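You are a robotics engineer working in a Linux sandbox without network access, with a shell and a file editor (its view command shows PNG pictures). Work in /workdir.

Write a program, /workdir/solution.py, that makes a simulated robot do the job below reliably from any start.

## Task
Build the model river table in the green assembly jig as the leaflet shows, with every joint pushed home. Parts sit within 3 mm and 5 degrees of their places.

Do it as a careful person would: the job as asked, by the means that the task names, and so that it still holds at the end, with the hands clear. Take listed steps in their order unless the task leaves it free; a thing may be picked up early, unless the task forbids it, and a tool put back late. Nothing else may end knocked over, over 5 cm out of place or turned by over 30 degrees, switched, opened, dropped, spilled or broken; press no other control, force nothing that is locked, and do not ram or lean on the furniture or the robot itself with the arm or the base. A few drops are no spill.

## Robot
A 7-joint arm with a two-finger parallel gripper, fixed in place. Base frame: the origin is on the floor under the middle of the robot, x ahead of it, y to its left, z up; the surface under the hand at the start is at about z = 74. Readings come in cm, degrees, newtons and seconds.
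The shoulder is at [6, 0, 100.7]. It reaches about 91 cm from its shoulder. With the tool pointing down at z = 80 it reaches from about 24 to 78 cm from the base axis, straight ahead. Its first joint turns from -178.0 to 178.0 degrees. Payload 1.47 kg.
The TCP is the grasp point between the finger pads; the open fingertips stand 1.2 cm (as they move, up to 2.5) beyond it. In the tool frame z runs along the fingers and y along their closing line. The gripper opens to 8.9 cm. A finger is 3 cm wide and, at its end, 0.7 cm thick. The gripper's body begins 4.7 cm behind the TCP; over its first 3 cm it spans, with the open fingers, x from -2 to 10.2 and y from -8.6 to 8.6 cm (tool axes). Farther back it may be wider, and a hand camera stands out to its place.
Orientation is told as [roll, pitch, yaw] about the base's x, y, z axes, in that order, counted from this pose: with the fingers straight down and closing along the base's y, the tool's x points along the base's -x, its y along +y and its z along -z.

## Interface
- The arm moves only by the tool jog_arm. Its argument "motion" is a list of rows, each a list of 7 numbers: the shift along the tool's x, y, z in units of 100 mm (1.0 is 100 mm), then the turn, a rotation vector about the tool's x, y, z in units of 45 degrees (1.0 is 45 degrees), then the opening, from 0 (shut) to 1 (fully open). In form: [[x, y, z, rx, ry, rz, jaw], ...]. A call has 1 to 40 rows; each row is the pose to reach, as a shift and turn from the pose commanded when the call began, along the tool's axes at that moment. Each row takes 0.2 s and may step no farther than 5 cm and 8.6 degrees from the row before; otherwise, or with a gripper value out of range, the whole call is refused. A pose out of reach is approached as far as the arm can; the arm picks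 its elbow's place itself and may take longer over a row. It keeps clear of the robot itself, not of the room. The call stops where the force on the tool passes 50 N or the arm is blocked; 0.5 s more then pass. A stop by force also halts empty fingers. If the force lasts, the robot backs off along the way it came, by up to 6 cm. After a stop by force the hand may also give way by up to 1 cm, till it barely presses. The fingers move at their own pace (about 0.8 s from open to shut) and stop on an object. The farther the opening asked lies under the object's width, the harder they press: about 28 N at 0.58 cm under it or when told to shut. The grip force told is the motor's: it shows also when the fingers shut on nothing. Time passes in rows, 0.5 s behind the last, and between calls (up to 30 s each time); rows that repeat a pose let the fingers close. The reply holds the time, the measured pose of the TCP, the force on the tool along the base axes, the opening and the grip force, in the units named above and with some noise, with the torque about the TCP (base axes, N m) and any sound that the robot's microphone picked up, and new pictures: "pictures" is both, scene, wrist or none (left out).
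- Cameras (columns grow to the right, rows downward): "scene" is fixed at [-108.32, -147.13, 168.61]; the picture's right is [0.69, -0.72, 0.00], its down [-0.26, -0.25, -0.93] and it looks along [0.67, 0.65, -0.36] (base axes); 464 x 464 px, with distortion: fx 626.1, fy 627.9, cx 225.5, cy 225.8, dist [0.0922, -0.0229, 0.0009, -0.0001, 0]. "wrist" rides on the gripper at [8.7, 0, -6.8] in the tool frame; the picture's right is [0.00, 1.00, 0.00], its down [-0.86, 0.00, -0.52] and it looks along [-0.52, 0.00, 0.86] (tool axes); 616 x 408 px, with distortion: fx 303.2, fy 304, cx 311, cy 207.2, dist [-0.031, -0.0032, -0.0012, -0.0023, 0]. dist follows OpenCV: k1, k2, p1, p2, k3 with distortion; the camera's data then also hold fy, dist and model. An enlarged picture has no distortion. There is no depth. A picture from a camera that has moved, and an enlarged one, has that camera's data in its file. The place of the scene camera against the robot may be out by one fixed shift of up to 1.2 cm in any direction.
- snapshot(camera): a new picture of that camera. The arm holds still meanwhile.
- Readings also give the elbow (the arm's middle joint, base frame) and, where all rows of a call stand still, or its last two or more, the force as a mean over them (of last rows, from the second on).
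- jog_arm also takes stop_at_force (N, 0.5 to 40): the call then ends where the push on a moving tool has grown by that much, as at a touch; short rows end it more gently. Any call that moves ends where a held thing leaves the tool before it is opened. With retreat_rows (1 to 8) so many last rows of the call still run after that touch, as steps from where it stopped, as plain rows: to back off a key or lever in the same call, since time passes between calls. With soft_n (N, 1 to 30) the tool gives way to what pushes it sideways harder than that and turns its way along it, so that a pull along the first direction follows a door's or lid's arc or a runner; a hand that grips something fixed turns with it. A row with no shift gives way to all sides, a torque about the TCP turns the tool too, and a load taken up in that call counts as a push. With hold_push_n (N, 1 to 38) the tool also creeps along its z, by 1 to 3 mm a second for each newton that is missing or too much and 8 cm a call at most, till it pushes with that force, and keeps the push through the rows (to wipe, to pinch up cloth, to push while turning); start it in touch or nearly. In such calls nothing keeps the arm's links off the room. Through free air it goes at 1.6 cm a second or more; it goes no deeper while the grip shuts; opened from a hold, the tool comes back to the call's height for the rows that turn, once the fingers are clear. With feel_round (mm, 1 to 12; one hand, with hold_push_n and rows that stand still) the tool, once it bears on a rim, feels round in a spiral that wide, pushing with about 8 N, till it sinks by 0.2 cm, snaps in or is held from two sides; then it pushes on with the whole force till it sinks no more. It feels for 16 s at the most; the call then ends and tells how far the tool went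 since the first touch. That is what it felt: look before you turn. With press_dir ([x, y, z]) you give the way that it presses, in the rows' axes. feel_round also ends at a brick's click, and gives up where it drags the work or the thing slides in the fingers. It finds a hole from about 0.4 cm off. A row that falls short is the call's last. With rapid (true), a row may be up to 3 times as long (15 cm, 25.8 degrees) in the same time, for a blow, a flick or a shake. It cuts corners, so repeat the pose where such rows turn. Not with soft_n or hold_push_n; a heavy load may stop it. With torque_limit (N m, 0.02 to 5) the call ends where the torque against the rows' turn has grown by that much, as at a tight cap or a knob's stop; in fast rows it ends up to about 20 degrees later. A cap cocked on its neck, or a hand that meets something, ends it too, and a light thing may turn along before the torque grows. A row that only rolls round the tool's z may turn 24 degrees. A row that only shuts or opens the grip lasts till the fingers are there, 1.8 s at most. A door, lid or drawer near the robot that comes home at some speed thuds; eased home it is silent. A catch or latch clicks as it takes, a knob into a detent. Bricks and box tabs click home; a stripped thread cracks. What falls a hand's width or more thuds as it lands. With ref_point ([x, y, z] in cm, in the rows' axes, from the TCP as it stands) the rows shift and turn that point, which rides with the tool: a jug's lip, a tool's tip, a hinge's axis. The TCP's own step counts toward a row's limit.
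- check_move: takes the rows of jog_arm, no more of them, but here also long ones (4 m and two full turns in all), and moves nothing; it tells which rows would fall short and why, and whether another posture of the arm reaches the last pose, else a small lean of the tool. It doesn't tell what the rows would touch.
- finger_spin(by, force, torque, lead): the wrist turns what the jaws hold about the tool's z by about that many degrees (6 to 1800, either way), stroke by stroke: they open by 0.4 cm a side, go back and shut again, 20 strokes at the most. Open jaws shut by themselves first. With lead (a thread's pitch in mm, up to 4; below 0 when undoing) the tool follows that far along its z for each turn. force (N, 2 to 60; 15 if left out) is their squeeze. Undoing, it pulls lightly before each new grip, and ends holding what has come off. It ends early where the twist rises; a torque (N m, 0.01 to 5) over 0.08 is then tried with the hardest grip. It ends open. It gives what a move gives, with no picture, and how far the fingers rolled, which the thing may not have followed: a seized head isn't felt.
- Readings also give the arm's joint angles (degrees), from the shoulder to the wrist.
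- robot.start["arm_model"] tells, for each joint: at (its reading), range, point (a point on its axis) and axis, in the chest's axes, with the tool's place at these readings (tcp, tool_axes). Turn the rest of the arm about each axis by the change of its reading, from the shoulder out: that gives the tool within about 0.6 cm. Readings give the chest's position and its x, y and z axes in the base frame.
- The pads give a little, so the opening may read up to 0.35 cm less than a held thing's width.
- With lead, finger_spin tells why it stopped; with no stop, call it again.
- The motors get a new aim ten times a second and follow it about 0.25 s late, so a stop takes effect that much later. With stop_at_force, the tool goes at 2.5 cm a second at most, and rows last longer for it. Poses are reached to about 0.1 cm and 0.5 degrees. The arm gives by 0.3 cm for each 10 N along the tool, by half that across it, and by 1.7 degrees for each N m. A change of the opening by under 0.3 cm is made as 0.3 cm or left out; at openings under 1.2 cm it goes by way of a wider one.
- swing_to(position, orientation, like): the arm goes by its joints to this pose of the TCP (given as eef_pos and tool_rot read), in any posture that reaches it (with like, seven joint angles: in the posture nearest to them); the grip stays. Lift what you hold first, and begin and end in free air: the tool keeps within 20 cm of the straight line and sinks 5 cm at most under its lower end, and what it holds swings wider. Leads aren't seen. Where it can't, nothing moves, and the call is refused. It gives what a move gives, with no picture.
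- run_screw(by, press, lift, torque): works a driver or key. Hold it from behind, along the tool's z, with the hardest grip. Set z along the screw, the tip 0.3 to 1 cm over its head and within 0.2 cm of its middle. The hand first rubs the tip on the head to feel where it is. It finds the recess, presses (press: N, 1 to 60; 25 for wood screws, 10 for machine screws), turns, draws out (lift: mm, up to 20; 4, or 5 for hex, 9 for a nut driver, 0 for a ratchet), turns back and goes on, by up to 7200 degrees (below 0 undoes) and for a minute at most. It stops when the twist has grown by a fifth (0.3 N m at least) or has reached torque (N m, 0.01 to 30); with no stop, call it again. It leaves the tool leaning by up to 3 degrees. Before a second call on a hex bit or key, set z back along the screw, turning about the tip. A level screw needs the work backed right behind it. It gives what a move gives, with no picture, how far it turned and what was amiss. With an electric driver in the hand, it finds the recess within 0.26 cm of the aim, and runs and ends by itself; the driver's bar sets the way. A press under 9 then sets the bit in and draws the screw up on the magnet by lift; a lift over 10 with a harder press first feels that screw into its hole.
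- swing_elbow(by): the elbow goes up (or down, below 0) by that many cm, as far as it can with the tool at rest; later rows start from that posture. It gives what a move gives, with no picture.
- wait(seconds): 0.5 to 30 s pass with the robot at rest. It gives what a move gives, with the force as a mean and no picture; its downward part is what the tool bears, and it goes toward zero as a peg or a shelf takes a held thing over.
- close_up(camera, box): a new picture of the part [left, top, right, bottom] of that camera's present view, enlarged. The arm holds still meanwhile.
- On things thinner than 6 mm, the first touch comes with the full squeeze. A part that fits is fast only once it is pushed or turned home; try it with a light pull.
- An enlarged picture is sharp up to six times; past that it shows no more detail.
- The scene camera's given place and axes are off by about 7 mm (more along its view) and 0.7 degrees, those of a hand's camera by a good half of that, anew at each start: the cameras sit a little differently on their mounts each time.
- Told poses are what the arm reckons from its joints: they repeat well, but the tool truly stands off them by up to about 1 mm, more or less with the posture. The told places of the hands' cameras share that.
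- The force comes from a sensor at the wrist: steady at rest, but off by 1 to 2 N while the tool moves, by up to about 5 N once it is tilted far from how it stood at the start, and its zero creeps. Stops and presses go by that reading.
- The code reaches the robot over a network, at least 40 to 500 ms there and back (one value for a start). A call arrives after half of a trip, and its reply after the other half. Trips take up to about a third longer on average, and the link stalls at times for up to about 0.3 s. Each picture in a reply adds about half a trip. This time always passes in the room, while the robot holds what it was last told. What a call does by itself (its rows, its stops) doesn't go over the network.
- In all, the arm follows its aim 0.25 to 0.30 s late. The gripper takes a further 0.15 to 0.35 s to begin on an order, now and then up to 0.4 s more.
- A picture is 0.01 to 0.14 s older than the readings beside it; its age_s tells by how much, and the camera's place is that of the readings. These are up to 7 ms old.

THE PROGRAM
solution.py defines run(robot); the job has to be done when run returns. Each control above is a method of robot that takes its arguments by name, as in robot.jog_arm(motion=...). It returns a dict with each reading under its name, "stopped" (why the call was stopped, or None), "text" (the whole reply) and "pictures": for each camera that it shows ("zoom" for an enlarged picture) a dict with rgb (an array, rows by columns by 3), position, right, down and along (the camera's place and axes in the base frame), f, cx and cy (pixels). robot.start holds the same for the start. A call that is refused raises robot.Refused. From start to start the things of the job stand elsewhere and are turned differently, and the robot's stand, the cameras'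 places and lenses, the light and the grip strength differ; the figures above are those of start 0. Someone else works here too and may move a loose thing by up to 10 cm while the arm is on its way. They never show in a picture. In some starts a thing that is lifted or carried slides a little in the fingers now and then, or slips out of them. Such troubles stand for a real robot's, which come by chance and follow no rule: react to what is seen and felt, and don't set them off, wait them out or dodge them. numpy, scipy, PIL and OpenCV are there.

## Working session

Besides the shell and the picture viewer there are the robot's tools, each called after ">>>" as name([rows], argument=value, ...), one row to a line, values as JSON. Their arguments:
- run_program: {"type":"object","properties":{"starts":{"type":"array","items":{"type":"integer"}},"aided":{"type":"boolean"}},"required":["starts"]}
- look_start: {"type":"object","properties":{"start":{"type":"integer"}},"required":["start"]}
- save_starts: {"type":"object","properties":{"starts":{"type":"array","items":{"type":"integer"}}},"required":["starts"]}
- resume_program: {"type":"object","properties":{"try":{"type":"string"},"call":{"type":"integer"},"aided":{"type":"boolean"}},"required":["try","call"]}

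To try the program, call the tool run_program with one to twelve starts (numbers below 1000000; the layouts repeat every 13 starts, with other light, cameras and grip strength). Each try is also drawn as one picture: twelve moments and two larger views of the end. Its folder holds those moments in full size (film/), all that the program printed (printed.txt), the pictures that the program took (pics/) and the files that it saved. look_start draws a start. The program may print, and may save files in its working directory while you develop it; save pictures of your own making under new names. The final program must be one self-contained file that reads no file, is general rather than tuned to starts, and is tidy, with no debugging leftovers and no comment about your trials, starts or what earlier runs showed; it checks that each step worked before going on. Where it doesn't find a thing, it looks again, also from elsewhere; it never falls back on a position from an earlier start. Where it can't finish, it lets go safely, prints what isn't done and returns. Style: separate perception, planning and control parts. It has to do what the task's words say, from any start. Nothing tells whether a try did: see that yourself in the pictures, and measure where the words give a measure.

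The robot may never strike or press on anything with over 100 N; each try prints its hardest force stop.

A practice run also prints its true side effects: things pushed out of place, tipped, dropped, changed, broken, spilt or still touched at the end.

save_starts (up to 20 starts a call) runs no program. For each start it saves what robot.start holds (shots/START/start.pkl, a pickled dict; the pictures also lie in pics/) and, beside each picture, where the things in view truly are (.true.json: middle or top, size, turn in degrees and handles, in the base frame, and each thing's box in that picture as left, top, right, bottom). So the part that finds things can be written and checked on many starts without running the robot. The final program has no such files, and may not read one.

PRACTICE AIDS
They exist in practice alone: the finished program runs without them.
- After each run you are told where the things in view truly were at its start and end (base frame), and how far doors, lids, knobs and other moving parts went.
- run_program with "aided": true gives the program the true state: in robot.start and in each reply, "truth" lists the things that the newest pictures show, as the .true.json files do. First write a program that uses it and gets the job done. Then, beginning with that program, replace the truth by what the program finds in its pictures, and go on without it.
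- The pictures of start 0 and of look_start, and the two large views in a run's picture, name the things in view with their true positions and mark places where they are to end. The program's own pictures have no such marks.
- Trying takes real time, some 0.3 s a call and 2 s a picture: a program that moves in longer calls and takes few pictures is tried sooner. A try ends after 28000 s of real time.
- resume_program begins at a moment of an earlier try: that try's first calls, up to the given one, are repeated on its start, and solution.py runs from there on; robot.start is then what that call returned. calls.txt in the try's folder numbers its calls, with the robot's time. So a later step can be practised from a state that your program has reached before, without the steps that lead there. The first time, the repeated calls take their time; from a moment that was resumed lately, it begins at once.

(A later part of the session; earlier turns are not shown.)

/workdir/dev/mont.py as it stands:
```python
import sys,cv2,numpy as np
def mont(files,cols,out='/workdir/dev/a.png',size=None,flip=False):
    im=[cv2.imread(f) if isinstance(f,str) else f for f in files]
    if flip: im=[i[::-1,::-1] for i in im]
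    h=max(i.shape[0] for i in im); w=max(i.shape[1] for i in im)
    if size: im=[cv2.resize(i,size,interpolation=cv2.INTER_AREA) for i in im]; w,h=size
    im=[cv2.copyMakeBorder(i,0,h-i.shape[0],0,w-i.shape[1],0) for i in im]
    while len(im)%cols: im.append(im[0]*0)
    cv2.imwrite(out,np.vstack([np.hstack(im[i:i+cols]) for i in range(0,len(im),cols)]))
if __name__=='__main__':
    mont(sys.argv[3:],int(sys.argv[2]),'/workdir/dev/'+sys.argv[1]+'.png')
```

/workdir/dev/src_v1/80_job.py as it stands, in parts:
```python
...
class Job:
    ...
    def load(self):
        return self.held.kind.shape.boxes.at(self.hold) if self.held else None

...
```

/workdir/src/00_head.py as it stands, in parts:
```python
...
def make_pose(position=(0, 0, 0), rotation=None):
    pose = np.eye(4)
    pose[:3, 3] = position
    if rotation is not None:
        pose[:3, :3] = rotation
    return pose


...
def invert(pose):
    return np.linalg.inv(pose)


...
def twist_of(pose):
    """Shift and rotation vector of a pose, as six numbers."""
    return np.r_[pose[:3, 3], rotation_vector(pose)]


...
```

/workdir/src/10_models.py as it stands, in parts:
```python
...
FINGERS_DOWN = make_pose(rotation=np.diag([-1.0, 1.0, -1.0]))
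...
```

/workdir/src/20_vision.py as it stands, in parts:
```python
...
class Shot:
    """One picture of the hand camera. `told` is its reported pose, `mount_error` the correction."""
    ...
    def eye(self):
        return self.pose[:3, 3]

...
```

View /workdir/runs/030_start17/film.png

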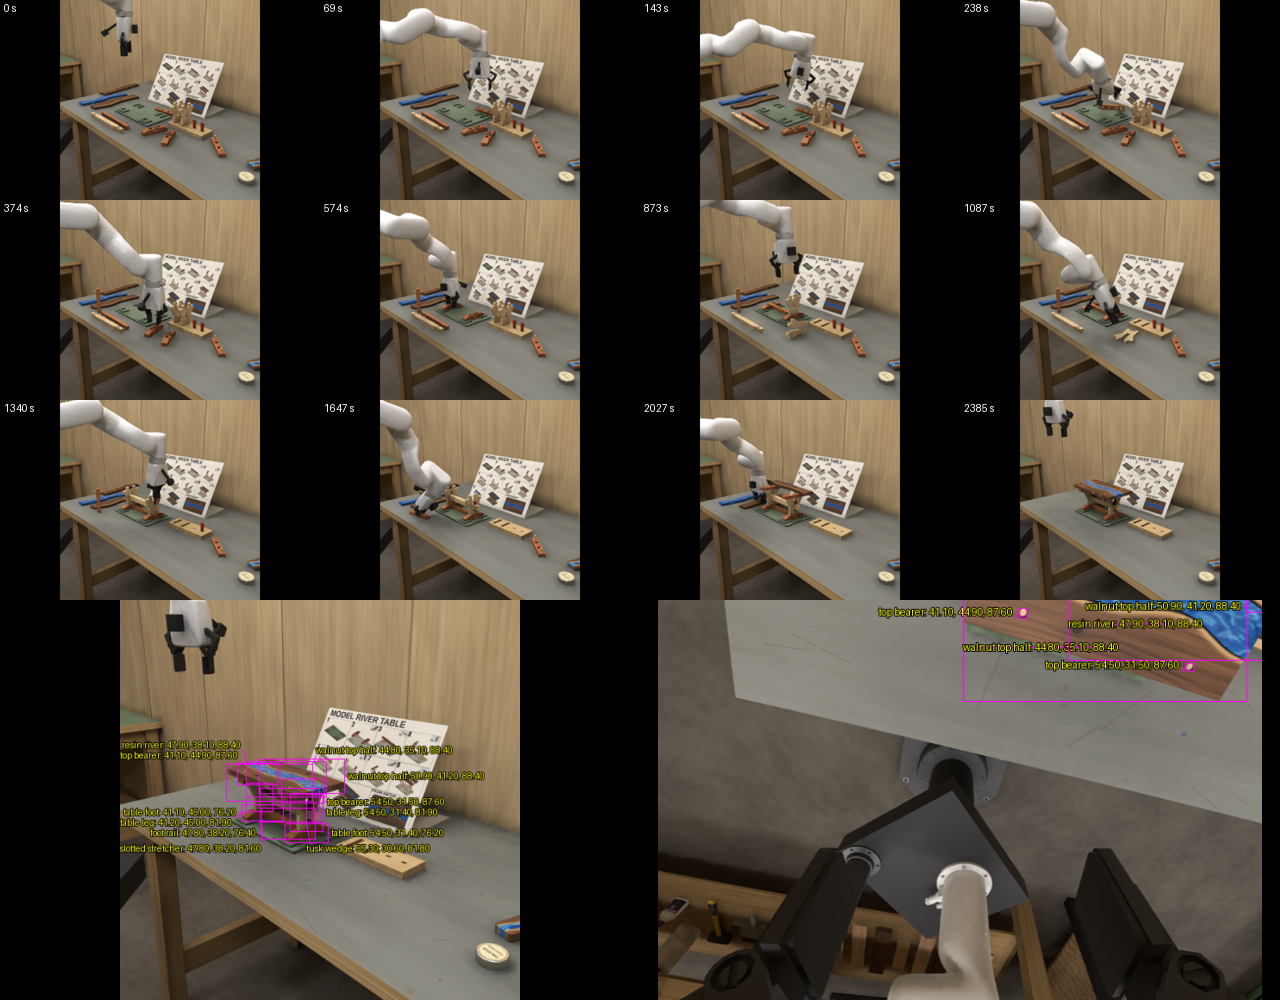

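```bash
cd /workdir && sed -n '20,25p;157,167p;213,294p' runs/030_start17/printed.txt | grep -v '^stopped' | cut -c1-160; echo; grep -n -E 'Setback|====|wedge|spread|pressed|trim|inspect (leg|stretcher)' runs/030_start23/printed.txt | cut -c1-160 | head -70
```

```text
identified foot [62.74 10.73 75.3 ] 0.59 0.77 0.65
identified foot [56.17 17.31 75.3 ] 0.58 0.77 0.64
identified slotted block [72.05 21.   75.  ] 0.57 0.74 0.65
identified river [21.59 60.22 74.8 ] 0.53 0.84 0.78
identified walnut half [27.08 81.39 74.8 ] 0.52 0.89 0.8
[c91]
==== step 3 leg t 759.7
[k46] sight leg [-0.   -0.03  0.   -0.15  0.02 -0.13] 0.85 0.69
at grip leg 0.0 7.2 True [ 0.06  0.01 -0.01 -0.06 -0.22  0.01] 0.62 0.47 [-0.01  0.06 -0.01  0.32  0.19  0.37]
shut 5.6 5.6 27.9 [0.1, 0.8, 0.1]
[k47] hold [-0.11  0.02 -0.04 -0.05 -0.09 -0.04] 0.8 0.69
[k48] hold [ 0.    0.   -0.01 -0.01  0.04  0.03] 0.73 0.59
hover (0, 0) [ 0.04 -0.    0.04  0.09  0.05  0.19]
down 0.07 [-0.01  0.03  0.27  0.09  0.15  0.19] [-0.9, -0.2, 2.7]
spread [ 9.59 -0.02  1.34  0.42  0.35 90.  ] [-1.2, 2.0, 2.4]
[k49] inspect leg [ 0.09 -0.02  0.04 -0.15  0.14  0.13] 0.61 0.5 242.4 0.01
[c596]
==== step 4 leg t 1139.8
[k65] sight leg [ 0.03  0.14 -0.03 -0.01  0.02  0.03] 0.81 0.72
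at grip leg 0.0 7.2 True [-0.03  0.02 -0.02  0.12  0.19  0.21] 0.66 0.52 [ 0.01 -0.02 -0.03 -0.06  0.03 -0.1 ]
shut 5.6 5.6 26.9 [-0.4, 0.9, 0.3]
[k66] hold [-0.12  0.03 -0.05 -0.05 -0.06  0.08] 0.81 0.72
[k67] hold [-0.   -0.01 -0.02  0.06  0.06 -0.03] 0.79 0.66
hover (0, 0) [-0.01 -0.02  0.   -0.18 -0.14 -0.19]
down 1.37 [-0.04 -0.02  1.57 -0.18 -0.14 -0.19] [-0.5, 0.7, 0.5]
[k68] hold [-0.   -0.   -0.    0.01  0.03 -0.01] 0.78 0.66
[k69] hold [ 0.    0.   -0.    0.01 -0.02 -0.01] 0.77 0.61
hover (0, 0) [ 0.02 -0.03 -0.01 -0.2  -0.16 -0.18]
down 1.36 [ 0.02 -0.02  1.56 -0.3  -0.26 -0.18] [-0.4, 0.6, 0.3]
[k70] hold [-0.   -0.    0.   -0.    0.02 -0.01] 0.77 0.61
[k71] hold [-0.   -0.   -0.01 -0.01 -0.02  0.01] 0.78 0.64
hover (0.1, 0) [ 0.03 -0.04  0.03  0.1   0.15 -0.18]
down 0.07 [-0.03 -0.01  0.27  0.1   0.15 -0.18] [-0.6, 0.6, 0.4]
spread [ -9.64   0.09   1.33   0.59  -0.2  -90.23] [1.0, -0.6, 2.8]
[k72] inspect leg [-0.06  0.04  0.04 -0.03 -0.11 -0.13] 0.73 0.55 243.2 0.01
[c869]
==== step 5 stretcher t 1227.7
[k73] sight stretcher [0.   0.02 0.06 0.05 0.02 0.08] 0.95 0.77
at grip stretcher 0.0 4.0 True [ 0.02  0.02  0.01 -0.1  -0.01  0.  ] 0.92 0.56 [ 0.01  0.   -0.06 -0.22  0.09  0.  ]
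shut 2.39 2.4 28.0 [-0.3, 0.5, 0.2]
[k74] hold [-0.14  0.03 -0.07 -0.06  0.39  0.03] 0.95 0.85
[k75] hold [-0.   -0.   -0.    0.01 -0.03 -0.03] 0.93 0.89
hover (0, 0) [-0.01 -0.04  0.03 -0.1  -0.   -0.12]
down 0.12 [ 0.02 -0.06  0.32 -0.1   0.09 -0.06] [-0.7, 0.7, 0.3]
spread [ -0.06   0.03   5.65  -0.46  -0.15 179.79] [0.4, 1.0, 1.9]
[k76] inspect stretcher [ 0.13 -0.01  0.01 -0.96  0.01 -0.24] 0.83 0.67 185.2 0.02
[c924]
==== step 6 wedge t 1300.6
[k77] sight wedge [ 0.04 -0.03  0.   -0.22 -0.02 -0.27] 0.97 0.86
at grip wedge 0.0 2.3 True [-0.02 -0.03  0.03 -0.09  0.06 -0.04] 0.8 0.5 [0.02 0.04 0.02 0.78 0.04 0.28]
shut 0.68 0.7 27.7 [-0.1, 1.0, -0.3]
[k78] hold [-0.   -0.01 -0.24  0.03 -0.01  0.03] 0.9 0.88
[k79] hold [-0.   -0.01  0.    0.01 -0.01  0.02] 0.86 0.86
trim [0.02]
wedge over -0.08 0 [ 10.6   -0.12   8.27   5.41   0.2  179.61] [-0.6, 0.9, -0.2]
wedge down True [ 10.61  -0.08   5.29   5.41   0.2  179.61] [-0.6, 0.7, -0.1]
doubt wedge [-0.15  0.01 -0.39 -1.08  0.9  -0.58] 0.57 0.32 20.8 [0.06 0.06 0.04 1.53 1.63 1.53]
[k80] inspect wedge [ 0.09 -0.04 -0.44  0.66 -1.32 -0.55] 0.63 0.35 37.2 0.05
[c980]
[k81] inspect foot [ 0.03 -0.04 -0.03 -0.05  0.04 -0.26] 0.73 0.59 118.0 0.01
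[k82] inspect foot [-0.04  0.03 -0.02 -0.13 -0.1  -0.29] 0.73 0.57 120.6 0.01
[k83] inspect foot rail [-0.04 -0.04  0.02  0.58  0.27 -0.11] 0.74 0.41 207.0 0.01
[k84] inspect leg [ 0.07 -0.03 -0.    0.04 -0.11 -0.44] 0.66 0.6 279.8 0.01
[k85] inspect leg [-0.06  0.08 -0.03  0.09  0.09 -0.22] 0.68 0.59 312.4 0.01
[k86] inspect stretcher [ 0.13 -0.02  0.03  0.57 -0.05 -0.43] 0.69 0.56 272.4 0.01
[k87] inspect wedge [ 0.01 -0.04 -0.45  0.59  0.25 -0.93] 0.67 0.35 32.9 0.02
[c1013]
==== step 7 wedge t 1418.1
[k88] sight wedge [ 0.05 -0.03 -0.   -0.35 -0.14  1.7 ] 0.9 0.79
at grip wedge 1.6 2.3 True [-0.06 -0.    0.01 -0.   -0.2  -0.08] 0.69 0.44 [-0.01 -0.07 -0.02 -0.78  0.09  0.13]
shut 0.72 0.7 27.9 [-0.6, 0.9, -0.4]
[k89] hold [-0.01 -0.   -0.22  0.01 -0.01 -0.  ] 0.77 0.56
[k90] hold [ 0.02  0.    0.21 -0.01  0.03 -0.  ] 0.79 0.62
trim [0.01]
wedge over -0.08 0 [-10.57   0.07   8.24   0.04  -3.42  -0.48] [-0.9, 0.6, -0.4]
wedge down False [-10.55   0.11   5.68   0.04  -3.42  -0.48] [-1.1, 0.8, -0.4]
[k91] hold [-0.    0.    0.   -0.   -0.01  0.  ] 0.93 0.89
trim [0.02]
wedge over -0.04 0 [-10.59   0.07   8.3    0.04  -3.43  -0.48] [-0.6, 0.8, -0.2]
wedge down True [-10.57   0.07   5.29   0.04  -3.43  -0.48] [-0.4, 0.7, -0.1]
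doubt wedge [ 0.02 -0.01  0.43 -0.06 -0.26 -0.54] 0.56 0.32 25.7 [0.03 0.04 0.03 0.89 0.93 1.06]
[k92] inspect wedge [-0.01  0.04  0.4   0.4  -0.28 -0.53] 0.71 0.35 48.2 0.03
pressed 0.4 -0.27 [-0.4, 0.8, -0.6]
[k93] inspect wedge [ 0.08 -0.01  0.07  0.34 -0.11 -0.5 ] 0.55 0.41 23.7 0.04
[c1096]
[k94] inspect foot [ 0.02 -0.06 -0.02 -0.08 -0.04 -0.35] 0.77 0.68 107.0 0.01
[k95] inspect foot [-0.04  0.04  0.   -0.11  0.09 -0.28] 0.83 0.75 121.0 0.01
[k96] inspect foot rail [-0.02 -0.03  0.02  0.24 -0.01 -0.31] 0.8 0.38 198.6 0.02
[k97] inspect leg [-0.03 -0.04  0.    0.08 -0.46 -0.36] 0.75 0.63 167.0 0.01
[k98] inspect leg [-0.04  0.06  0.02  0.02  0.2  -0.33] 0.67 0.61 244.6 0.01
[k99] inspect stretcher [ 0.02 -0.01  0.02 -0.28  0.04 -0.44] 0.78 0.49 260.8 0.01
[k100] inspect wedge [-0.11 -0.04 -0.43  0.48  0.02 -0.48] 0.67 0.34 25.3 0.02
[k101] inspect wedge [ 0.05  0.06  0.07  0.9  -0.12 -0.64] 0.6 0.43 26.2 0.03
[c1126]

26:==== step 0 foot t 137.2
37:==== step 1 foot t 237.7
48:==== step 2 foot rail t 306.7
59:==== step 3 leg t 380.1
67:spread [ 9.57  0.05  1.26  0.36  0.16 90.04] [-0.3, 1.7, 0.0]
68:[k16] inspect leg [ 0.07  0.   -0.02 -0.09  0.06  0.01] 0.7 0.54 240.8 0.01
70:==== step 4 leg t 444.9
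79:spread [ -9.6   -0.     1.28   0.37  -0.26 -90.15] [0.9, -0.4, -0.1]
80:[k20] inspect leg [-0.06 -0.01 -0.03 -0.03  0.01 -0.16] 0.72 0.56 238.4 0.01
82:==== step 5 stretcher t 518.8
91:spread [ -0.12   0.01   5.57  -0.12  -0.04 179.92] [-0.2, 0.7, -0.1]
92:[k24] inspect stretcher [ 0.07 -0.1  -0.14 -1.22 -0.03 -0.15] 0.87 0.24 213.8 0.02
94:==== step 6 wedge t 606.4
95:[k25] sight wedge [ 0.01  0.02 -0.   -0.06 -0.06 -0.01] 0.92 0.77
96:at grip wedge 0.0 2.3 True [ 0.03 -0.01 -0.01 -0.06  0.06 -0.08] 0.74 0.45 [-0.01  0.06 -0.03  0.62 -0.02  0.18]
100:trim [0.02]
101:wedge over -0.08 0 [ 10.58  -0.18   8.24   5.21  -0.02 179.75] [-0.3, 0.5, -0.4]
103:wedge down False [ 10.59  -0.2    7.84   5.21  -0.02 179.75] [-0.2, 0.6, 0.3]
105:trim [0.03 0.01]
106:wedge over -0.04 0 [ 10.63  -0.17   8.28   5.65   0.6  179.73] [-0.1, 0.3, -0.3]
108:wedge down False [ 10.63  -0.14   7.84   5.65   0.6  179.73] [-0.3, 0.5, 0.1]
110:trim [0.05 0.05 0.03 0.01]
111:wedge over -0.01 0.05 [ 10.66  -0.14   8.21   4.7   -0.5  179.73] [-0.3, 0.5, -0.4]
113:wedge down False [ 10.68  -0.11   7.82   4.7   -0.5  179.73] [-0.3, 0.5, 0.0]
115:trim [0.07 0.07 0.08 0.02]
116:wedge over 0.03 -0.05 [ 10.68  -0.21   8.24   4.55  -0.19 179.74] [-0.3, 0.5, -0.4]
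118:wedge down False [ 10.69  -0.19   7.82   4.55  -0.19 179.74] [-0.3, 0.4, 0.0]
120:trim [0.05 0.01]
121:wedge over 0.03 0 [ 10.69  -0.19   8.22   5.05   0.94 179.75] [-0.2, 0.4, -0.4]
123:wedge down False [ 10.71  -0.2    7.76   5.05   0.94 179.75] [-0.3, 0.3, 0.0]
125:trim [0.02]
126:wedge over 0.03 0.1 [ 10.7   -0.09   8.23   5.2   -0.16 179.73] [-0.2, 0.4, -0.4]
128:wedge down False [ 10.72  -0.05   7.79   5.2   -0.16 179.73] [-0.2, 0.5, 0.0]
130:trim [0.02]
131:wedge over 0.03 -0.1 [ 10.71  -0.26   8.21   5.21  -0.17 179.72] [-0.2, 0.5, -0.6]
133:wedge down False [ 10.74  -0.26   7.79   5.21  -0.17 179.72] [-0.2, 0.4, -0.2]
135:trim [0.07 0.07 0.04 0.07 0.08 0.06 0.1  0.06 0.06 0.1  0.12 0.09 0.04]
136:wedge over 0.03 0.15 [ 10.83  -0.1    8.22   5.36  -0.79 179.71] [0.0, 0.4, -0.3]
138:wedge down False [ 10.82  -0.04   7.81   5.51  -0.79 179.7 ] [-0.3, 0.4, -0.2]
140:trim [0.09 0.08 0.14 0.09 0.12 0.1  0.14 0.06 0.06 0.11 0.14 0.08 0.14]
141:wedge over 0.03 -0.15 [ 10.79  -0.42   8.23   5.2   -0.65 179.8 ] [-0.3, 0.4, -0.5]
143:wedge down False [ 10.79  -0.39   7.79   5.36  -0.65 179.79] [-0.4, 0.4, -0.1]
144:Setback: the wedge does not go into its joint.
153:[k40] inspect leg [ 0.1   0.07 -0.01  0.05  0.11  0.45] 0.64 0.54 222.2 0.01
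154:[k41] inspect leg [-0.09  0.03 -0.01 -0.04 -0.22 -0.04] 0.59 0.46 218.6 0.01
155:[k42] inspect stretcher [-0.01 -0.   -0.01  0.36  0.05  0.29] 0.69 0.43 256.8 0.02
157:==== step 6 wedge t 871.2
158:[k43] sight wedge [-0.19  0.01 -0.01 -0.   -0.   -0.15] 0.9 0.62
159:at grip wedge 0.0 2.3 True [ 0.03  0.01 -0.01 -0.   -0.1  -0.26] 0.94 0.77 [ 0.1   0.01 -0.05 -0.16 -0.59 -0.12]
163:trim [0.02]
164:wedge over -0.08 0 [  10.6     0.05    8.26   -5.52    0.15 -179.74] [-0.4, 0.2, -0.6]
165:wedge down True [  10.56    0.06    5.22   -5.52    0.15 -179.74] [-0.9, 0.3, -0.6]
166:doubt wedge [ 0.07 -0.05  0.33 -0.25 -0.14 -0.2 ] 0.64 0.37 25.8 [0.03 0.04 0.03 0.9  0.86 1.09]
167:[k46] inspect wedge [-0.02  0.03  0.34 -0.06 -0.18 -0.41] 0.73 0.62 49.1 0.03
168:pressed 0.34 -0.21 [-0.6, 0.3, -0.7]
169:[k47] inspect wedge [-0.03 -0.04  0.08  0.26 -0.36 -0.12] 0.63 0.47 24.0 0.04
174:[k51] inspect leg [ 0.12  0.06 -0.   -0.04  0.06  0.2 ] 0.66 0.56 260.6 0.01
175:[k52] inspect leg [-0.06  0.03  0.02 -0.04  0.13  0.14] 0.71 0.61 155.0 0.01
176:[k53] inspect stretcher [ 0.07  0.01 -0.01  0.6   0.05  0.28] 0.73 0.56 258.4 0.01
177:[k54] inspect wedge [-0.02 -0.02  0.04  0.8  -0.5   0.01] 0.64 0.4 31.7 0.02
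179:==== step 7 wedge t 1044.1
180:[k55] sight wedge [ 0.03  0.02 -0.   -0.06 -0.06  0.02] 0.93 0.78
181:at grip wedge 0.0 2.3 True [ 0.01  0.02 -0.02  0.14  0.16 -0.16] 0.76 0.54 [ 0.01 -0.03 -0.02 -0.37  0.05 -0.07]
185:trim [0.01]
186:wedge over -0.08 0 [-10.61  -0.03   8.23  -0.14  -3.36   0.25] [-0.6, 0.0, -0.6]
187:wedge down True [-10.66  -0.02   5.23  -0.14  -3.36   0.25] [-0.3, -0.3, -0.5]
188:doubt wedge [ 0.05 -0.08  0.37 -0.31  0.05  0.15] 0.56 0.39 25.7 [0.03 0.04 0.03 0.9  0.93 1.08]
189:[k58] inspect wedge [ 0.01 -0.03  0.36  0.07  0.51 -0.01] 0.7 0.35 49.4 0.03
190:pressed 0.36 -0.27 [-0.4, 0.0, 0.0]
191:[k59] inspect wedge [ 0.07 -0.02  0.06  0.61  1.02  0.07] 0.53 0.35 24.1 0.04
```

```bash
cd /workdir && for r in 029_start4 029_start12 030_start17 030_start23 025_start1 024_start2; do echo "== $r"; grep -E '^(calibration|slips)' runs/$r/printed.txt | cut -c1-200; grep -E -A1 '^shut' runs/$r/printed.txt | grep hold | awk '{printf "%s | ", $0} END {print ""}' | sed -E 's/\[k[0-9]+\] hold //g' | sed -E 's/\[ *([-0-9.]+) +([-0-9.]+) +([-0-9.]+)[^|]*\|/(\1 \2 \3)/g'; grep -E -A1 '^spread' runs/$r/printed.txt | grep -B1 stretcher; done
```

```text
== 029_start4
slips [0.08 0.11 0.08 0.03 0.04 0.06]
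calibration [1, 4, 3, 2, 3, 3, 4, 4] [ 0.31  0.06  0.98 -0.36  0.08 -0.25] [ 47.8   38.19  74.93   0.09  -0.03 -44.99] [0.   0.   0.01]
(-0.03 -0.01 -0.03) (-0.03 0. -0.02) (-0. 0. -0.02) (0.01 0.02 1.23) (-0.01 0.02 -0.01) (0. 0.03 -0.01) (-0.01 -0.02 -0.) (-0.01 0.03 0.01) (-0.05 0.02 -0.04) (-0. -0.01 -0.) (-0.02 0.03 -0.01) (0.01 0.01 -0.01) (-0.02 -0.06 -0.03) (-0. 0.01 -0.04) 
spread [  -0.06   -0.07    5.59    0.15   -0.2  -179.69] [0.0, 0.3, 0.3]
[k35] inspect stretcher [ 0.01  0.02  0.   -1.06 -0.07 -0.08] 0.89 0.67 176.6 0.02
== 029_start12
slips [0.08 0.17 0.12 0.12 0.05 0.09]
calibration [4, 4, 3, 4, 3, 4, 4, 4] [-0.1  -0.14  0.57 -0.   -0.08  0.16] [ 50.85   3.21  74.95   0.13  -0.01 -90.  ] [0.   0.   0.01]
(0. 0. -0.) (0.05 0.06 -0.1) (-0.01 -0. -0.01) (-0.04 0.04 -0.01) (-0. -0.03 -0.01) (0.01 0.02 -0.01) (-0.02 0.01 0.) (-0.03 -0.03 -0.01) (-0.03 -0.03 -0.01) (-0.02 -0.02 -0.01) (-0.01 0.02 -0.01) (-0.01 0.05 -0.05) (0.01 0.03 -0.03) (-0.03 -0.03 -0.) 
spread [-0.02  0.03  5.56  0.08  0.07 -0.11] [-0.2, 0.0, 0.2]
[k27] inspect stretcher [-0.09 -0.04 -0.02 -0.57  0.03 -0.01] 0.89 0.67 217.6 0.02
== 030_start17
slips [0.08 0.11 0.07 0.09 0.05 0.11]
calibration [4, 4, 3, 4, 3, 4, 4, 4] [-0.05  0.61 -0.13  0.16 -0.24 -0.12] [ 47.77  38.21  74.91   0.06   0.   -44.98] [0.   0.   0.01]
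(-0.11 0.04 -0.05) (-0.07 0.03 -0.17) (-0.11 0.02 -0.04) (-0.13 0.02 -0.09) (-0.13 -0.01 -0.05) (-0.13 0.02 -0.1) (-0.11 0.02 -0.04) (-0.09 0. -0.15) (-0.14 0.01 -0.03) (-0.12 -0. -0.05) (-0.12 0.03 -0.05) (-0.14 0.03 -0.07) (-0. -0.01 -0.24) (-0.01 -0. -0.22) (-0.12 0.03 -0.05) (-0.1 -0.03 -0.06) (-0.12 -0. -0.06) (-0.1 0.03 -0.07) (-0.08 0.03 -0.07) (0.01 -0.03 -0.02) (-0.04 -0.03 -0.09) (-0.05 0.03 -0.01) 
spread [ -0.06   0.03   5.65  -0.46  -0.15 179.79] [0.4, 1.0, 1.9]
[k76] inspect stretcher [ 0.13 -0.01  0.01 -0.96  0.01 -0.24] 0.83 0.67 185.2 0.02
== 030_start23
slips [0.05 0.08 0.08 0.03 0.04 0.06]
calibration [0, 3, 0, 2, 3, 4, 4, 4] [-0.16 -0.35 -0.96  0.41 -0.14 -0.17] [ 44.19  34.62  74.85  -0.08   0.01 -44.99] [0.   0.   0.01]
(-0.04 -0.01 -0.01) (-0.01 0.03 0.02) (-0.06 0.01 -0.01) (-0.03 0.04 0.04) (-0.02 0.02 0.03) (-0.06 0.04 -0.) (-0.01 0.01 -0.) (-0.08 0.02 0.07) (0.01 0.03 0.01) (-0.02 0.04 -0.) (0.01 -0.02 -0.01) (0.29 0.01 0.12) (-0.04 0.02 -0.04) (-0. -0.02 -0.) (0. 0.02 -0.04) (-0.04 -0.01 0.) 
spread [ -0.12   0.01   5.57  -0.12  -0.04 179.92] [-0.2, 0.7, -0.1]
[k24] inspect stretcher [ 0.07 -0.1  -0.14 -1.22 -0.03 -0.15] 0.87 0.24 213.8 0.02
== 025_start1
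slips [0.1  0.15 0.14 0.1  0.06 0.08]
calibration [4, 4, 3, 4, 3, 4, 4, 4] [ 0.03  0.41  0.11  0.07  0.23 -0.25] [ 50.81  -1.78  74.91   0.06  -0.01 -89.99] [0.   0.   0.01]
(-0.01 -0.01 -0.02) (0.05 0.04 -0.01) (0.02 0.01 -0.11) (0.05 0.01 0.03) (0.02 -0.01 0.02) (0.01 -0.02 -0.01) (0.11 0.03 -0.17) (0.11 -0. -0.19) (-0.05 -0.02 0.01) (-0.02 -0.02 0.01) (-0. 0.01 -0.02) (-0.02 0.05 -0.05) (0. 0.03 -0.02) (-0.04 -0. 0.01) 
== 024_start2
calibration 24 [-0.21  0.44  0.3   0.09  0.27 -0.47] [ 47.85  38.13  74.83   0.03  -0.01 -44.67] [0.01 0.02 0.03]
(-0. -0.07 -0.01) (0.01 -0.04 -0.01) (0. -0. -0.) (-0.04 -0.01 -0.03) (0.01 -0. -0.01) (-0.02 -0.03 -0.01) (-0.03 -0.03 -0.01) (-0. -0.01 -0.) (0.01 -0.02 0.01) (-0.04 -0.05 -0.) (0. 0.02 -0.03) (0. 0.04 -0.05) (-0.01 -0.04 0.02) 
```

```bash
cd /workdir && sed -n '60,131p' runs/030_start17/printed.txt | grep -v '^stopped' | cut -c1-160; grep -E '^(hover|down)' runs/030_start23/printed.txt | cut -c1-100
```

```text
==== step 0 foot t 354.7
[k11] sight foot [ 0.11 -0.02 -0.01 -0.    0.01 -0.17] 0.86 0.83
at grip foot 0.0 4.2 True [ 0.02  0.01 -0.02 -0.   -0.01  0.15] 0.68 0.6 [-0.02 -0.    0.   -0.04  0.06  0.02]
shut 2.6 2.6 27.6 [0.1, 0.2, -0.1]
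[k12] hold [-0.13  0.02 -0.09 -0.01 -0.06  0.01] 0.88 0.77
[k13] hold [ 0.01 -0.01 -0.01 -0.01  0.03  0.1 ] 0.89 0.83
hover (0, 0) [ 0.01  0.01 -0.02  0.05 -0.07 -0.27]
down 0.68 [-0.02  0.01  0.88  0.05  0.13 -0.17] [-0.4, -0.5, -0.1]
[k14] hold [-0.01 -0.    0.   -0.    0.05 -0.02] 0.89 0.87
[k15] hold [ 0.    0.   -0.   -0.    0.01 -0.01] 0.9 0.87
hover (0, 0) [-0.02  0.01 -0.    0.06  0.19 -0.14]
down 0.69 [-0.02  0.03  0.89  0.06  0.19 -0.14] [-0.4, -0.9, -0.3]
[k16] hold [-0.   -0.    0.   -0.    0.01  0.01] 0.89 0.86
[k17] hold [ 0.    0.   -0.01 -0.   -0.   -0.01] 0.9 0.86
hover (0.1, 0) [ 0.01  0.    0.02  0.06  0.2  -0.15]
down 0.7 [-0.01 -0.01  0.9   0.06  0.2  -0.15] [-0.6, -0.1, -0.2]
[k18] hold [ 0.01  0.01  0.01 -0.   -0.    0.02] 0.89 0.86
[k19] hold [-0.01 -0.01  0.    0.    0.01  0.01] 0.9 0.86
hover (-0.1, 0) [ 0.   -0.03 -0.    0.07  0.21 -0.17]
down 0.7 [-0.03  0.02  0.9   0.07  0.21 -0.17] [-0.3, -0.4, -0.3]
[k20] hold [-0.    0.    0.    0.    0.01 -0.  ] 0.89 0.85
[k21] hold [ 0. -0. -0.  0. -0.  0.] 0.9 0.87
hover (0, 0.1) [-0.03  0.    0.03  0.07  0.21 -0.17]
down 0.74 [-0.09  0.    0.94  0.07  0.31 -0.17] [0.5, 0.4, 0.7]
[k22] hold [-0.    0.    0.   -0.01  0.01  0.01] 0.9 0.86
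[k23] hold [ 0.01 -0.01 -0.    0.01  0.01 -0.  ] 0.91 0.87
hover (0, -0.1) [ 0.03 -0.   -0.02  0.17  0.13 -0.18]
down 0.09 [ 0.   -0.    0.29  0.07  0.03 -0.18] [0.2, 0.2, 0.2]
[k24] inspect foot [ 0.   -0.04  0.04 -0.    0.06 -0.18] 0.89 0.79 242.6 0.01
[c335]
==== step 1 foot t 474.9
[k25] sight foot [-0.   -0.08  0.02  0.    0.   -0.01] 0.85 0.8
at grip foot 0.0 4.2 True [-0.05 -0.02 -0.01  0.   -0.    0.03] 0.68 0.56 [-0.01 -0.04 -0.02 -0.31  0.09  0.05]
shut 2.6 2.6 28.2 [0.1, -0.3, -0.4]
[k26] hold [-0.13 -0.01 -0.05 -0.01 -0.02 -0.03] 0.88 0.78
[k27] hold [ 0.   -0.01 -0.01 -0.01  0.02  0.07] 0.89 0.85
hover (0, 0) [ 0.02 -0.03  0.04  0.05 -0.05  0.08]
down 0.67 [ 0.02 -0.05  0.87  0.05 -0.05  0.08] [-0.4, -0.9, 0.3]
[k28] hold [ 0.    0.   -0.   -0.01  0.03 -0.  ] 0.91 0.89
[k29] hold [ 0.    0.01  0.   -0.01 -0.    0.05] 0.88 0.82
hover (0, 0) [-0.04 -0.03  0.03  0.06 -0.03  0.04]
down 0.68 [-0.03 -0.01  0.88  0.06  0.07  0.04] [0.3, 0.0, -0.4]
[k30] hold [-0.   -0.01 -0.   -0.    0.02 -0.04] 0.9 0.88
[k31] hold [ 0.    0.   -0.   -0.01 -0.01  0.01] 0.89 0.84
hover (0.1, 0) [-0.02  0.03 -0.01  0.07 -0.02  0.07]
down 0.7 [-0.02 -0.    0.9   0.07 -0.02  0.07] [-0.9, -0.5, -0.1]
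[k32] hold [-0.    0.    0.   -0.    0.02 -0.02] 0.91 0.89
[k33] hold [ 0.   -0.   -0.   -0.   -0.01  0.01] 0.9 0.86
hover (-0.1, 0) [0.04 0.02 0.03 0.08 0.09 0.07]
down 0.69 [-0.01  0.01  0.89  0.08  0.09  0.07] [0.0, -0.5, -0.5]
[k34] hold [-0.    0.    0.   -0.    0.01 -0.01] 0.91 0.9
[k35] hold [-0.   -0.   -0.01 -0.   -0.01  0.01] 0.89 0.85
hover (0, 0.1) [-0.01 -0.02 -0.01  0.08 -0.01  0.07]
down 0.77 [-0.    0.05  0.97  0.08  0.09  0.07] [-0.1, 0.0, 0.1]
[k36] hold [-0.    0.    0.01  0.    0.03 -0.01] 0.91 0.89
[k37] hold [ 0.    0.    0.   -0.   -0.01  0.01] 0.89 0.85
hover (0, -0.1) [ 0.01  0.01 -0.    0.08  0.02  0.07]
down 0.08 [-0.05  0.03  0.28  0.08  0.02  0.07] [0.2, -0.2, -0.2]
[k38] inspect foot [ 0.02  0.04 -0.02  0.06 -0.07  0.08] 0.85 0.73 225.6 0.01
[c437]
hover (0, 0) [-0.04 -0.02  0.01 -0.03 -0.06 -0.25]
down -0.0 [-0.05  0.01  0.2  -0.03 -0.06 -0.25] [-0.2, 0.2, 0.1]
hover (0, 0) [ 0.01  0.03 -0.01  0.19  0.03 -0.19]
down -0.0 [-0.03  0.    0.2   0.19  0.03 -0.19] [-0.2, 0.4, 0.1]
hover (0, 0) [-0.01 -0.01  0.01  0.01 -0.05  0.03]
down 0.05 [ 0.    0.01  0.25  0.01 -0.05  0.03] [-0.1, 0.1, -0.2]
hover (0, 0) [ 0.03  0.04 -0.02  0.13 -0.03  0.34]
down 0.02 [ 0.04  0.01  0.22  0.13 -0.03  0.34] [-0.5, 0.0, 2.6]
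hover (0, 0) [-0.    0.07 -0.03  0.2   0.07  0.05]
down 0.03 [-0.01  0.06  0.23  0.2  -0.03  0.05] [-0.1, 0.5, 0.1]
hover (0, 0) [ 0.04  0.02 -0.03 -0.13  0.18  0.26]
down 0.02 [-0.04 -0.02  0.22 -0.03  0.08  0.28] [-0.2, 0.5, 0.1]
hover (0, 0) [-0.   -0.02 -0.01  0.04 -0.26  0.12]
down -0.04 [-0.05 -0.01  0.16  0.04 -0.16  0.12] [0.1, -0.1, 1.5]
hover (0, 0) [-0.01 -0.01  0.01  0.   -0.09 -0.07]
down -0.03 [-0.05 -0.03  0.17  0.   -0.09 -0.07] [-1.0, -0.4, 2.3]
hover (0, 0) [ 0.01 -0.   -0.   -0.02  0.04  0.1 ]
down -0.06 [-0.05 -0.01 -0.01 -0.02  0.04  0.11] [-0.2, 0.1, -2.4]
hover (0, 0) [ 0.   -0.01 -0.04  0.21 -0.01  0.24]
down -0.03 [-0.02 -0.01  0.02  0.11 -0.12  0.24] [-0.3, 0.1, -1.5]
hover (0, 0) [ 0.01 -0.02  0.06  0.04  0.15  0.19]
down 0.06 [-0.   -0.04  0.06  0.04  0.15  0.19] [-0.5, -0.3, -2.7]
```

>>> save_starts(starts=[17,23,14,15,16,18,19,20])

```text
shots/17: start.pkl, pics/000_scene.true.json, pics/000_wrist.true.json
shots/23: start.pkl, pics/000_scene.true.json, pics/000_wrist.true.json
shots/14: start.pkl, pics/000_scene.true.json, pics/000_wrist.true.json
shots/15: start.pkl, pics/000_scene.true.json, pics/000_wrist.true.json
shots/16: start.pkl, pics/000_scene.true.json, pics/000_wrist.true.json
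shots/18: start.pkl, pics/000_scene.true.json, pics/000_wrist.true.json
shots/19: start.pkl, pics/000_scene.true.json, pics/000_wrist.true.json
shots/20: start.pkl, pics/000_scene.true.json, pics/000_wrist.true.json
```

```bash
cd /workdir && cat dev/x_state.py dev/build.sh; cat dev/lib.py | head -40; sed -n 1,40p dev/show.py
```

```text
import pickle, os, sys, time, traceback, types
np.set_printoptions(precision=2, suppress=True, linewidth=200)
KINDS = {k.name: k for k in (FOOT, RAIL, LEG, STRETCHER, WEDGE, BEARER, WALNUT, RIVER, JIG, HOLDER, LEAFLET)}
_G = globals()
class _P(pickle.Pickler):
    def persistent_id(self, o):
        if isinstance(o, Kind): return ('kind', o.name)
        if o is getattr(self, 'robot', self): return ('robot',)
        if isinstance(o, type) and _G.get(o.__name__) is o and o.__module__ == _G['__name__']: return ('class', o.__name__)
        if isinstance(o, Step): return ('step', self.steps.index(o))
        if isinstance(o, dict) and 'eef_pos' in o: return ('reading', [(k, v) for k, v in o.items() if k in ('eef_pos', 'tool_rot', 'finger_gap', 'time_s', 'contact_force')])
        if isinstance(o, Shot): return ('shot', {k: v for k, v in vars(o).items() if k != '_blurred'})
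class _U(pickle.Unpickler):
    def persistent_load(self, i):
        if i[0] == 'shot':
            s = Shot.__new__(Shot); s.__dict__.update(i[1]); s._blurred = {}; return s
        return {'kind': lambda: KINDS[i[1]], 'robot': lambda: self.robot, 'class': lambda: _G[i[1]], 'step': lambda: self.steps[i[1]], 'reading': lambda: dict(i[1])}[i[0]]()
def dump(obj, f, world, robot=None):
    with open(f, 'wb') as h:
        p = _P(h); p.steps = world.steps
        if robot is not None: p.robot = robot
        p.dump(obj)
def undump(f, robot=None):
    u = _U(open(f, 'rb')); u.robot = robot; u.steps = leaflet_steps(); return u.load()
#!/bin/bash
cd /workdir; cat src/[0-9]*.py $@ > solution.py; python3 -c "import ast;ast.parse(open('solution.py').read())"; wc -l solution.py
import glob,sys,pickle,time
sys.path.insert(0,'/workdir/dev')
exec(''.join(open(f).read() for f in sorted(glob.glob('/workdir/src/[0-9]*.py'))+['/workdir/dev/x_state.py']))
from mont import mont
np.set_printoptions(precision=3,suppress=True,linewidth=160)
X11=pose_of([0.189,0.375,-0.101,0.3,-0.11,-0.222])
def pk(f): return list(pickle.load(open(f,'rb'))['pictures'].values())[0]
def LS(n,ids,run='007_start11'): return [Shot(pk(f'/workdir/runs/{run}/{n}_{i}.pkl'),X11,8.88) for i in ids]
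def draw(shot,items,occ=(),sc=1):
    im=np.ascontiguousarray(cv2.resize(shot.rgb[...,::-1],None,fx=sc,fy=sc,interpolation=cv2.INTER_CUBIC))
    for shape,pose in items:
        v=visible_edges(shape,pose,shot,occ)
        for p in shot.project(carry(pose,shape.points[v]))[0]:
            cv2.circle(im,tuple(int(round(x)) for x in ((p+.5)*sc-.5)*16),12,(255,255,0),-1,cv2.LINE_AA,4)
    return im
def edge_report(shape,pose,shots,occ=(),sym=True):
    rows={}
    for shot in shots:
        v=visible_edges(shape,pose,shot,occ)
        if v.sum()<8: continue
        m=match_edges(shape,pose,np.eye(4),shot,v,0.08)
        tan={tuple(p):t for p,t in zip(shape.points,shape.tangents)}
        for p,o,s,sl in zip(m.points,m.offsets,m.strengths,m.slopes):
            t=tan[tuple(p)]; ax=np.argmax(np.abs(t))
            if abs(t[ax])<0.999: key=('slant',)
            else: key=('xyz'[ax],)+tuple(np.round(np.abs(np.delete(p,ax)),2))
            k=np.argmin(np.abs(o)+10*(s<0.2))
            sg=np.sign(p+1e-9)
            if s[k]>0.2 and abs(o[k])<0.12: rows.setdefault(key,[]).append((*(sl[:3]*sg),o[k]))
    for k,r in sorted(rows.items(),key=str):
        r=np.array(r)
        if len(r)>6:
            d=np.linalg.solve(r[:,:3].T@r[:,:3]+0.03*len(r)*np.eye(3),r[:,:3].T@r[:,3])
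            print('   ',k[0],np.array(k[1:]),len(r),d, ' <<<' if np.abs(d).max()>0.015 else '')
def survey_shots(s,run='010',X=np.eye(4)):
    d=pickle.load(open(f'/workdir/runs/{run}_start{s}/survey.pkl','rb'))
    out=[]
    for r in d['views']:
        out.append(Shot(r['pictures']['wrist'],X,r['finger_gap']))
    th={}
# show.py RUN COLS k[:i,j]... [-n no overlay] [-w wide only]
from lib import *
def load_k(run,k):
    d=undump(glob.glob(f'/workdir/runs/{run}/k{int(k):03d}_*')[0])
    if isinstance(d['shots'],int): d['shots']=undump(glob.glob(f"/workdir/runs/{run}/k{d['shots']:03d}_*")[0])['shots']
    return d
if __name__=='__main__':
    run,cols=sys.argv[1],int(sys.argv[2]); ims=[]
    for a in sys.argv[3:]:
        if a[0]=='-': continue
        k,_,idx=a.partition(':'); d=load_k(run,k); t=d['thing']
        shots=[d['shots'][int(i)] for i in idx.split(',')] if idx else [s for s in d['shots'] if not('-w' in sys.argv and s.enlarged)]
        for s in shots: ims.append(draw(s,[] if '-n' in sys.argv else [(t.kind.shape,d['pose'])],occluding(d['world'].others(t),t)))
    mont(ims,cols)
```

```bash
cd /workdir/dev && cat > t40.py <<'E'
from lib import *
for s in list(range(13))+[14,15,16,17,18,19,20,23]:
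    st=pickle.load(open(f'/workdir/shots/{s}/start.pkl','rb'))
    p=st['pictures']['wrist']
    sh=Shot(p,np.eye(4),8.88)
    pose=make_pose(st['eef_pos'],Rotation.from_euler('xyz',st['tool_rot'],degrees=True).as_matrix())@FINGERS_DOWN
    print(s,twist_of(invert(pose)@sh.tool),p['f'],p.get('fy'),p['cx'],p['cy'],np.array(p['dist']))
E
python3 t40.py; python3 show.py 030_start17 3 11 12 74 >/dev/null
```

```text
0 [ 0.004 -0.039  0.035  0.111  0.022 -0.03 ] 303.2 304.0 311.0 207.2 [-0.031 -0.003 -0.001 -0.002  0.   ]
1 [ 0.011  0.032  0.022 -0.023 -0.002 -0.059] 303.2 304.0 311.0 207.2 [-0.031 -0.003 -0.001 -0.002  0.   ]
2 [ 0.019  0.03  -0.01  -0.086 -0.015 -0.074] 303.2 304.0 311.0 207.2 [-0.031 -0.003 -0.001 -0.002  0.   ]
3 [-0.016 -0.008 -0.022 -0.061  0.009 -0.035] 303.2 304.0 311.0 207.2 [-0.031 -0.003 -0.001 -0.002  0.   ]
4 [ 0.002 -0.011  0.001 -0.042 -0.073  0.04 ] 303.2 304.0 311.0 207.2 [-0.031 -0.003 -0.001 -0.002  0.   ]
5 [ 0.007  0.013 -0.011 -0.068  0.047 -0.034] 303.2 304.0 311.0 207.2 [-0.031 -0.003 -0.001 -0.002  0.   ]
6 [-0.006  0.013  0.006 -0.035 -0.073  0.032] 303.2 304.0 311.0 207.2 [-0.031 -0.003 -0.001 -0.002  0.   ]
7 [-0.032  0.019 -0.031  0.082  0.078  0.019] 303.2 304.0 311.0 207.2 [-0.031 -0.003 -0.001 -0.002  0.   ]
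8 [ 0.007  0.01  -0.001  0.025  0.047  0.045] 303.2 304.0 311.0 207.2 [-0.031 -0.003 -0.001 -0.002  0.   ]
9 [-0.004 -0.031  0.013  0.029 -0.027  0.151] 303.2 304.0 311.0 207.2 [-0.031 -0.003 -0.001 -0.002  0.   ]
10 [ 0.01  -0.014  0.003  0.014  0.073 -0.051] 303.2 304.0 311.0 207.2 [-0.031 -0.003 -0.001 -0.002  0.   ]
11 [-0.019 -0.01   0.012  0.018  0.001 -0.011] 303.2 304.0 311.0 207.2 [-0.031 -0.003 -0.001 -0.002  0.   ]
12 [ 0.022 -0.013 -0.017 -0.04  -0.094 -0.046] 303.2 304.0 311.0 207.2 [-0.031 -0.003 -0.001 -0.002  0.   ]
14 [-0.009  0.04  -0.005 -0.132 -0.014 -0.027] 303.2 304.0 311.0 207.2 [-0.031 -0.003 -0.001 -0.002  0.   ]
15 [-0.007 -0.029  0.002  0.084  0.032 -0.079] 303.2 304.0 311.0 207.2 [-0.031 -0.003 -0.001 -0.002  0.   ]
16 [-0.002 -0.034 -0.004 -0.005 -0.107  0.032] 303.2 304.0 311.0 207.2 [-0.031 -0.003 -0.001 -0.002  0.   ]
17 [ 0.106 -0.005  0.076 -0.047 -0.04   0.005] 303.2 304.0 311.0 207.2 [-0.031 -0.003 -0.001 -0.002  0.   ]
18 [ 0.009 -0.032  0.065 -0.029  0.053  0.056] 303.2 304.0 311.0 207.2 [-0.031 -0.003 -0.001 -0.002  0.   ]
19 [-0.204  0.031  0.351 -0.016  0.029 -0.001] 303.2 304.0 311.0 207.2 [-0.031 -0.003 -0.001 -0.002  0.   ]
20 [ 0.037  0.032 -0.     0.109  0.052 -0.035] 303.2 304.0 311.0 207.2 [-0.031 -0.003 -0.001 -0.002  0.   ]
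23 [-0.011 -0.017 -0.01  -0.026 -0.014  0.125] 303.2 304.0 311.0 207.2 [-0.031 -0.003 -0.001 -0.002  0.   ]
```

View /workdir/dev/a.png

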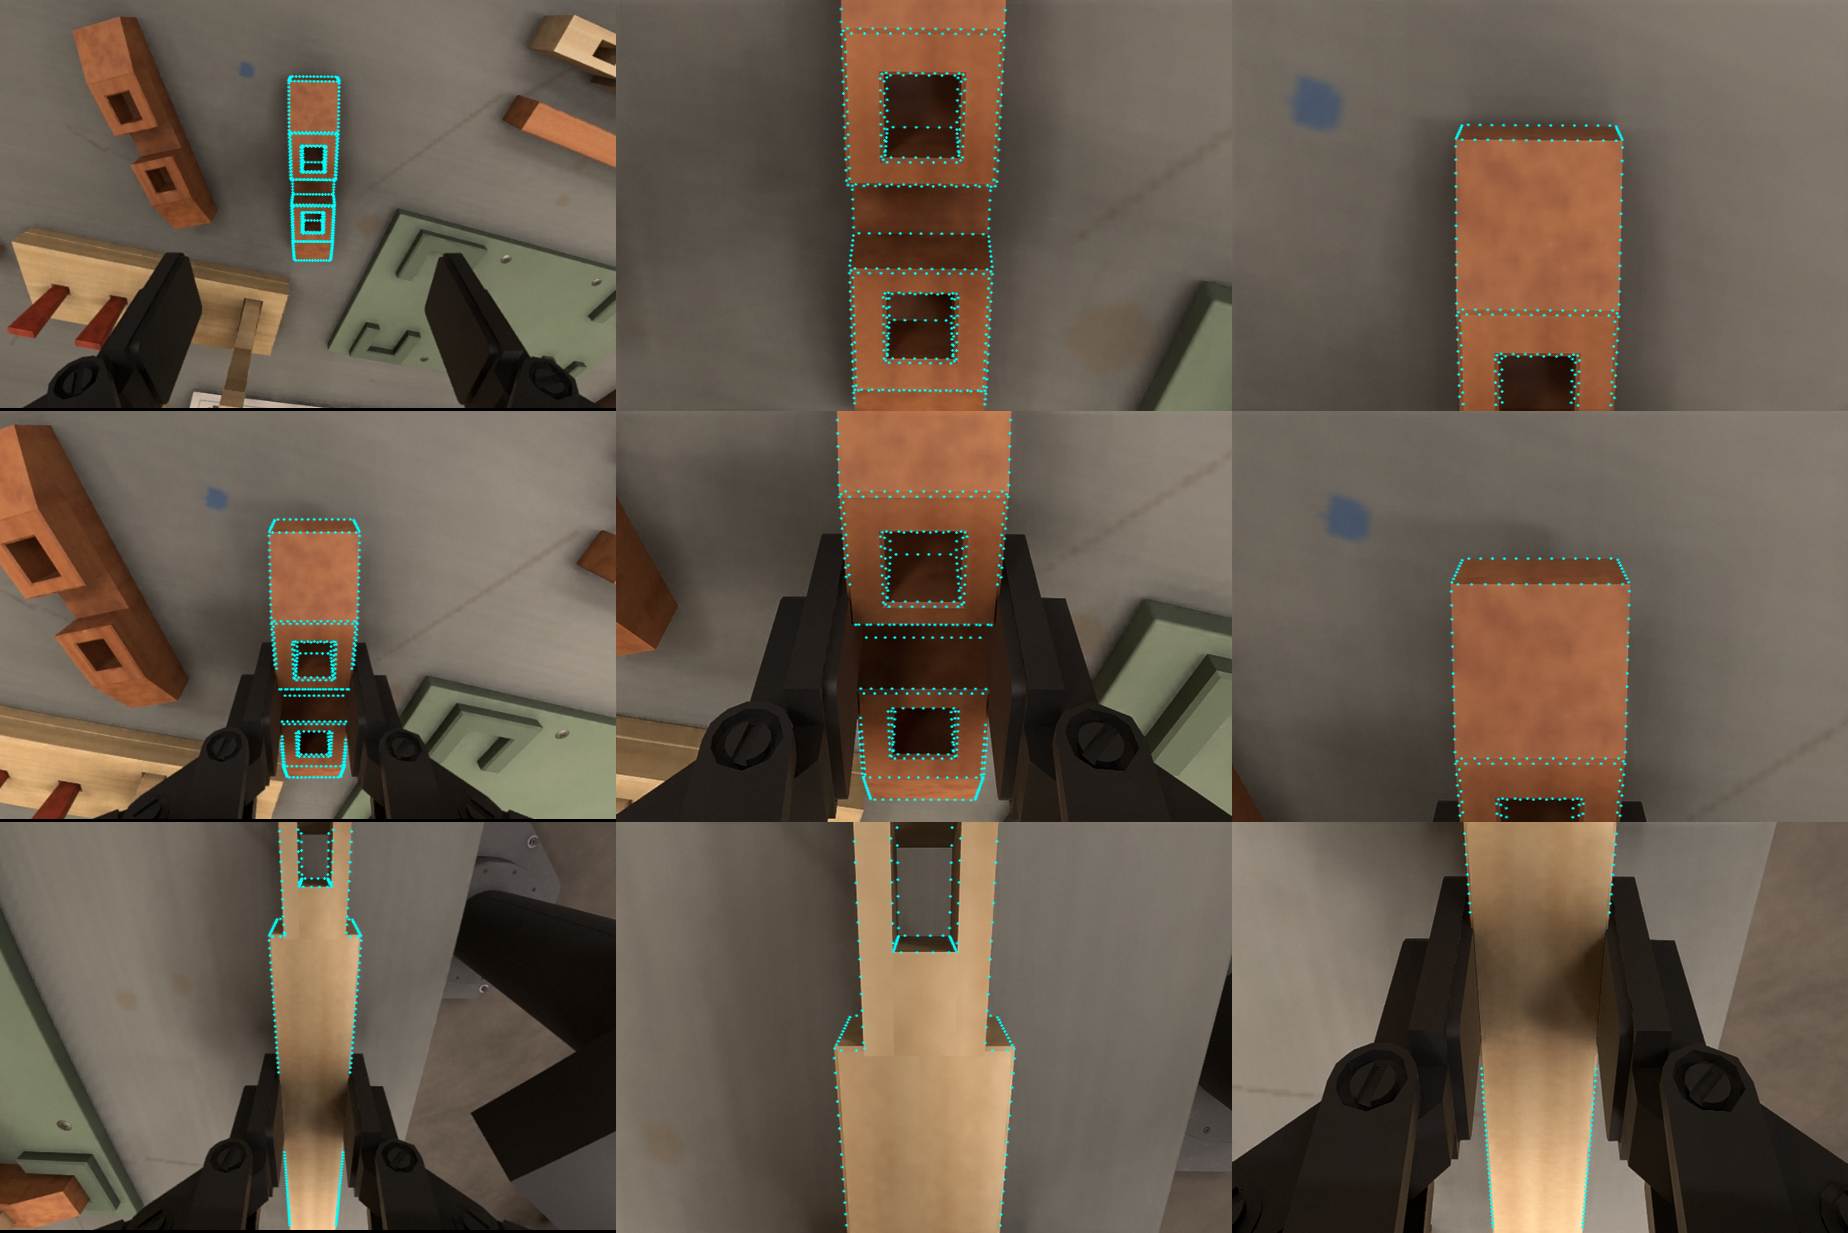

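>>> save_starts(starts=[13,21,22,24,25,26,27,28,29,30,101,257,1003,4096,31337,77777,123456,500001,876543,999999])

```text
shots/13: start.pkl, pics/000_scene.true.json, pics/000_wrist.true.json
shots/21: start.pkl, pics/000_scene.true.json, pics/000_wrist.true.json
shots/22: start.pkl, pics/000_scene.true.json, pics/000_wrist.true.json
shots/24: start.pkl, pics/000_scene.true.json, pics/000_wrist.true.json
shots/25: start.pkl, pics/000_scene.true.json, pics/000_wrist.true.json
shots/26: start.pkl, pics/000_scene.true.json, pics/000_wrist.true.json
shots/27: start.pkl, pics/000_scene.true.json, pics/000_wrist.true.json
shots/28: start.pkl, pics/000_scene.true.json, pics/000_wrist.true.json
shots/29: start.pkl, pics/000_scene.true.json, pics/000_wrist.true.json
shots/30: start.pkl, pics/000_scene.true.json, pics/000_wrist.true.json
shots/101: start.pkl, pics/000_scene.true.json, pics/000_wrist.true.json
shots/257: start.pkl, pics/000_scene.true.json, pics/000_wrist.true.json
shots/1003: start.pkl, pics/000_scene.true.json, pics/000_wrist.true.json
shots/4096: start.pkl, pics/000_scene.true.json, pics/000_wrist.true.json
shots/31337: start.pkl, pics/000_scene.true.json, pics/000_wrist.true.json
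shots/77777: start.pkl, pics/000_scene.true.json, pics/000_wrist.true.json
shots/123456: start.pkl, pics/000_scene.true.json, pics/000_wrist.true.json
shots/500001: start.pkl, pics/000_scene.true.json, pics/000_wrist.true.json
shots/876543: start.pkl, pics/000_scene.true.json, pics/000_wrist.true.json
shots/999999: start.pkl, pics/000_scene.true.json, pics/000_wrist.true.json
```

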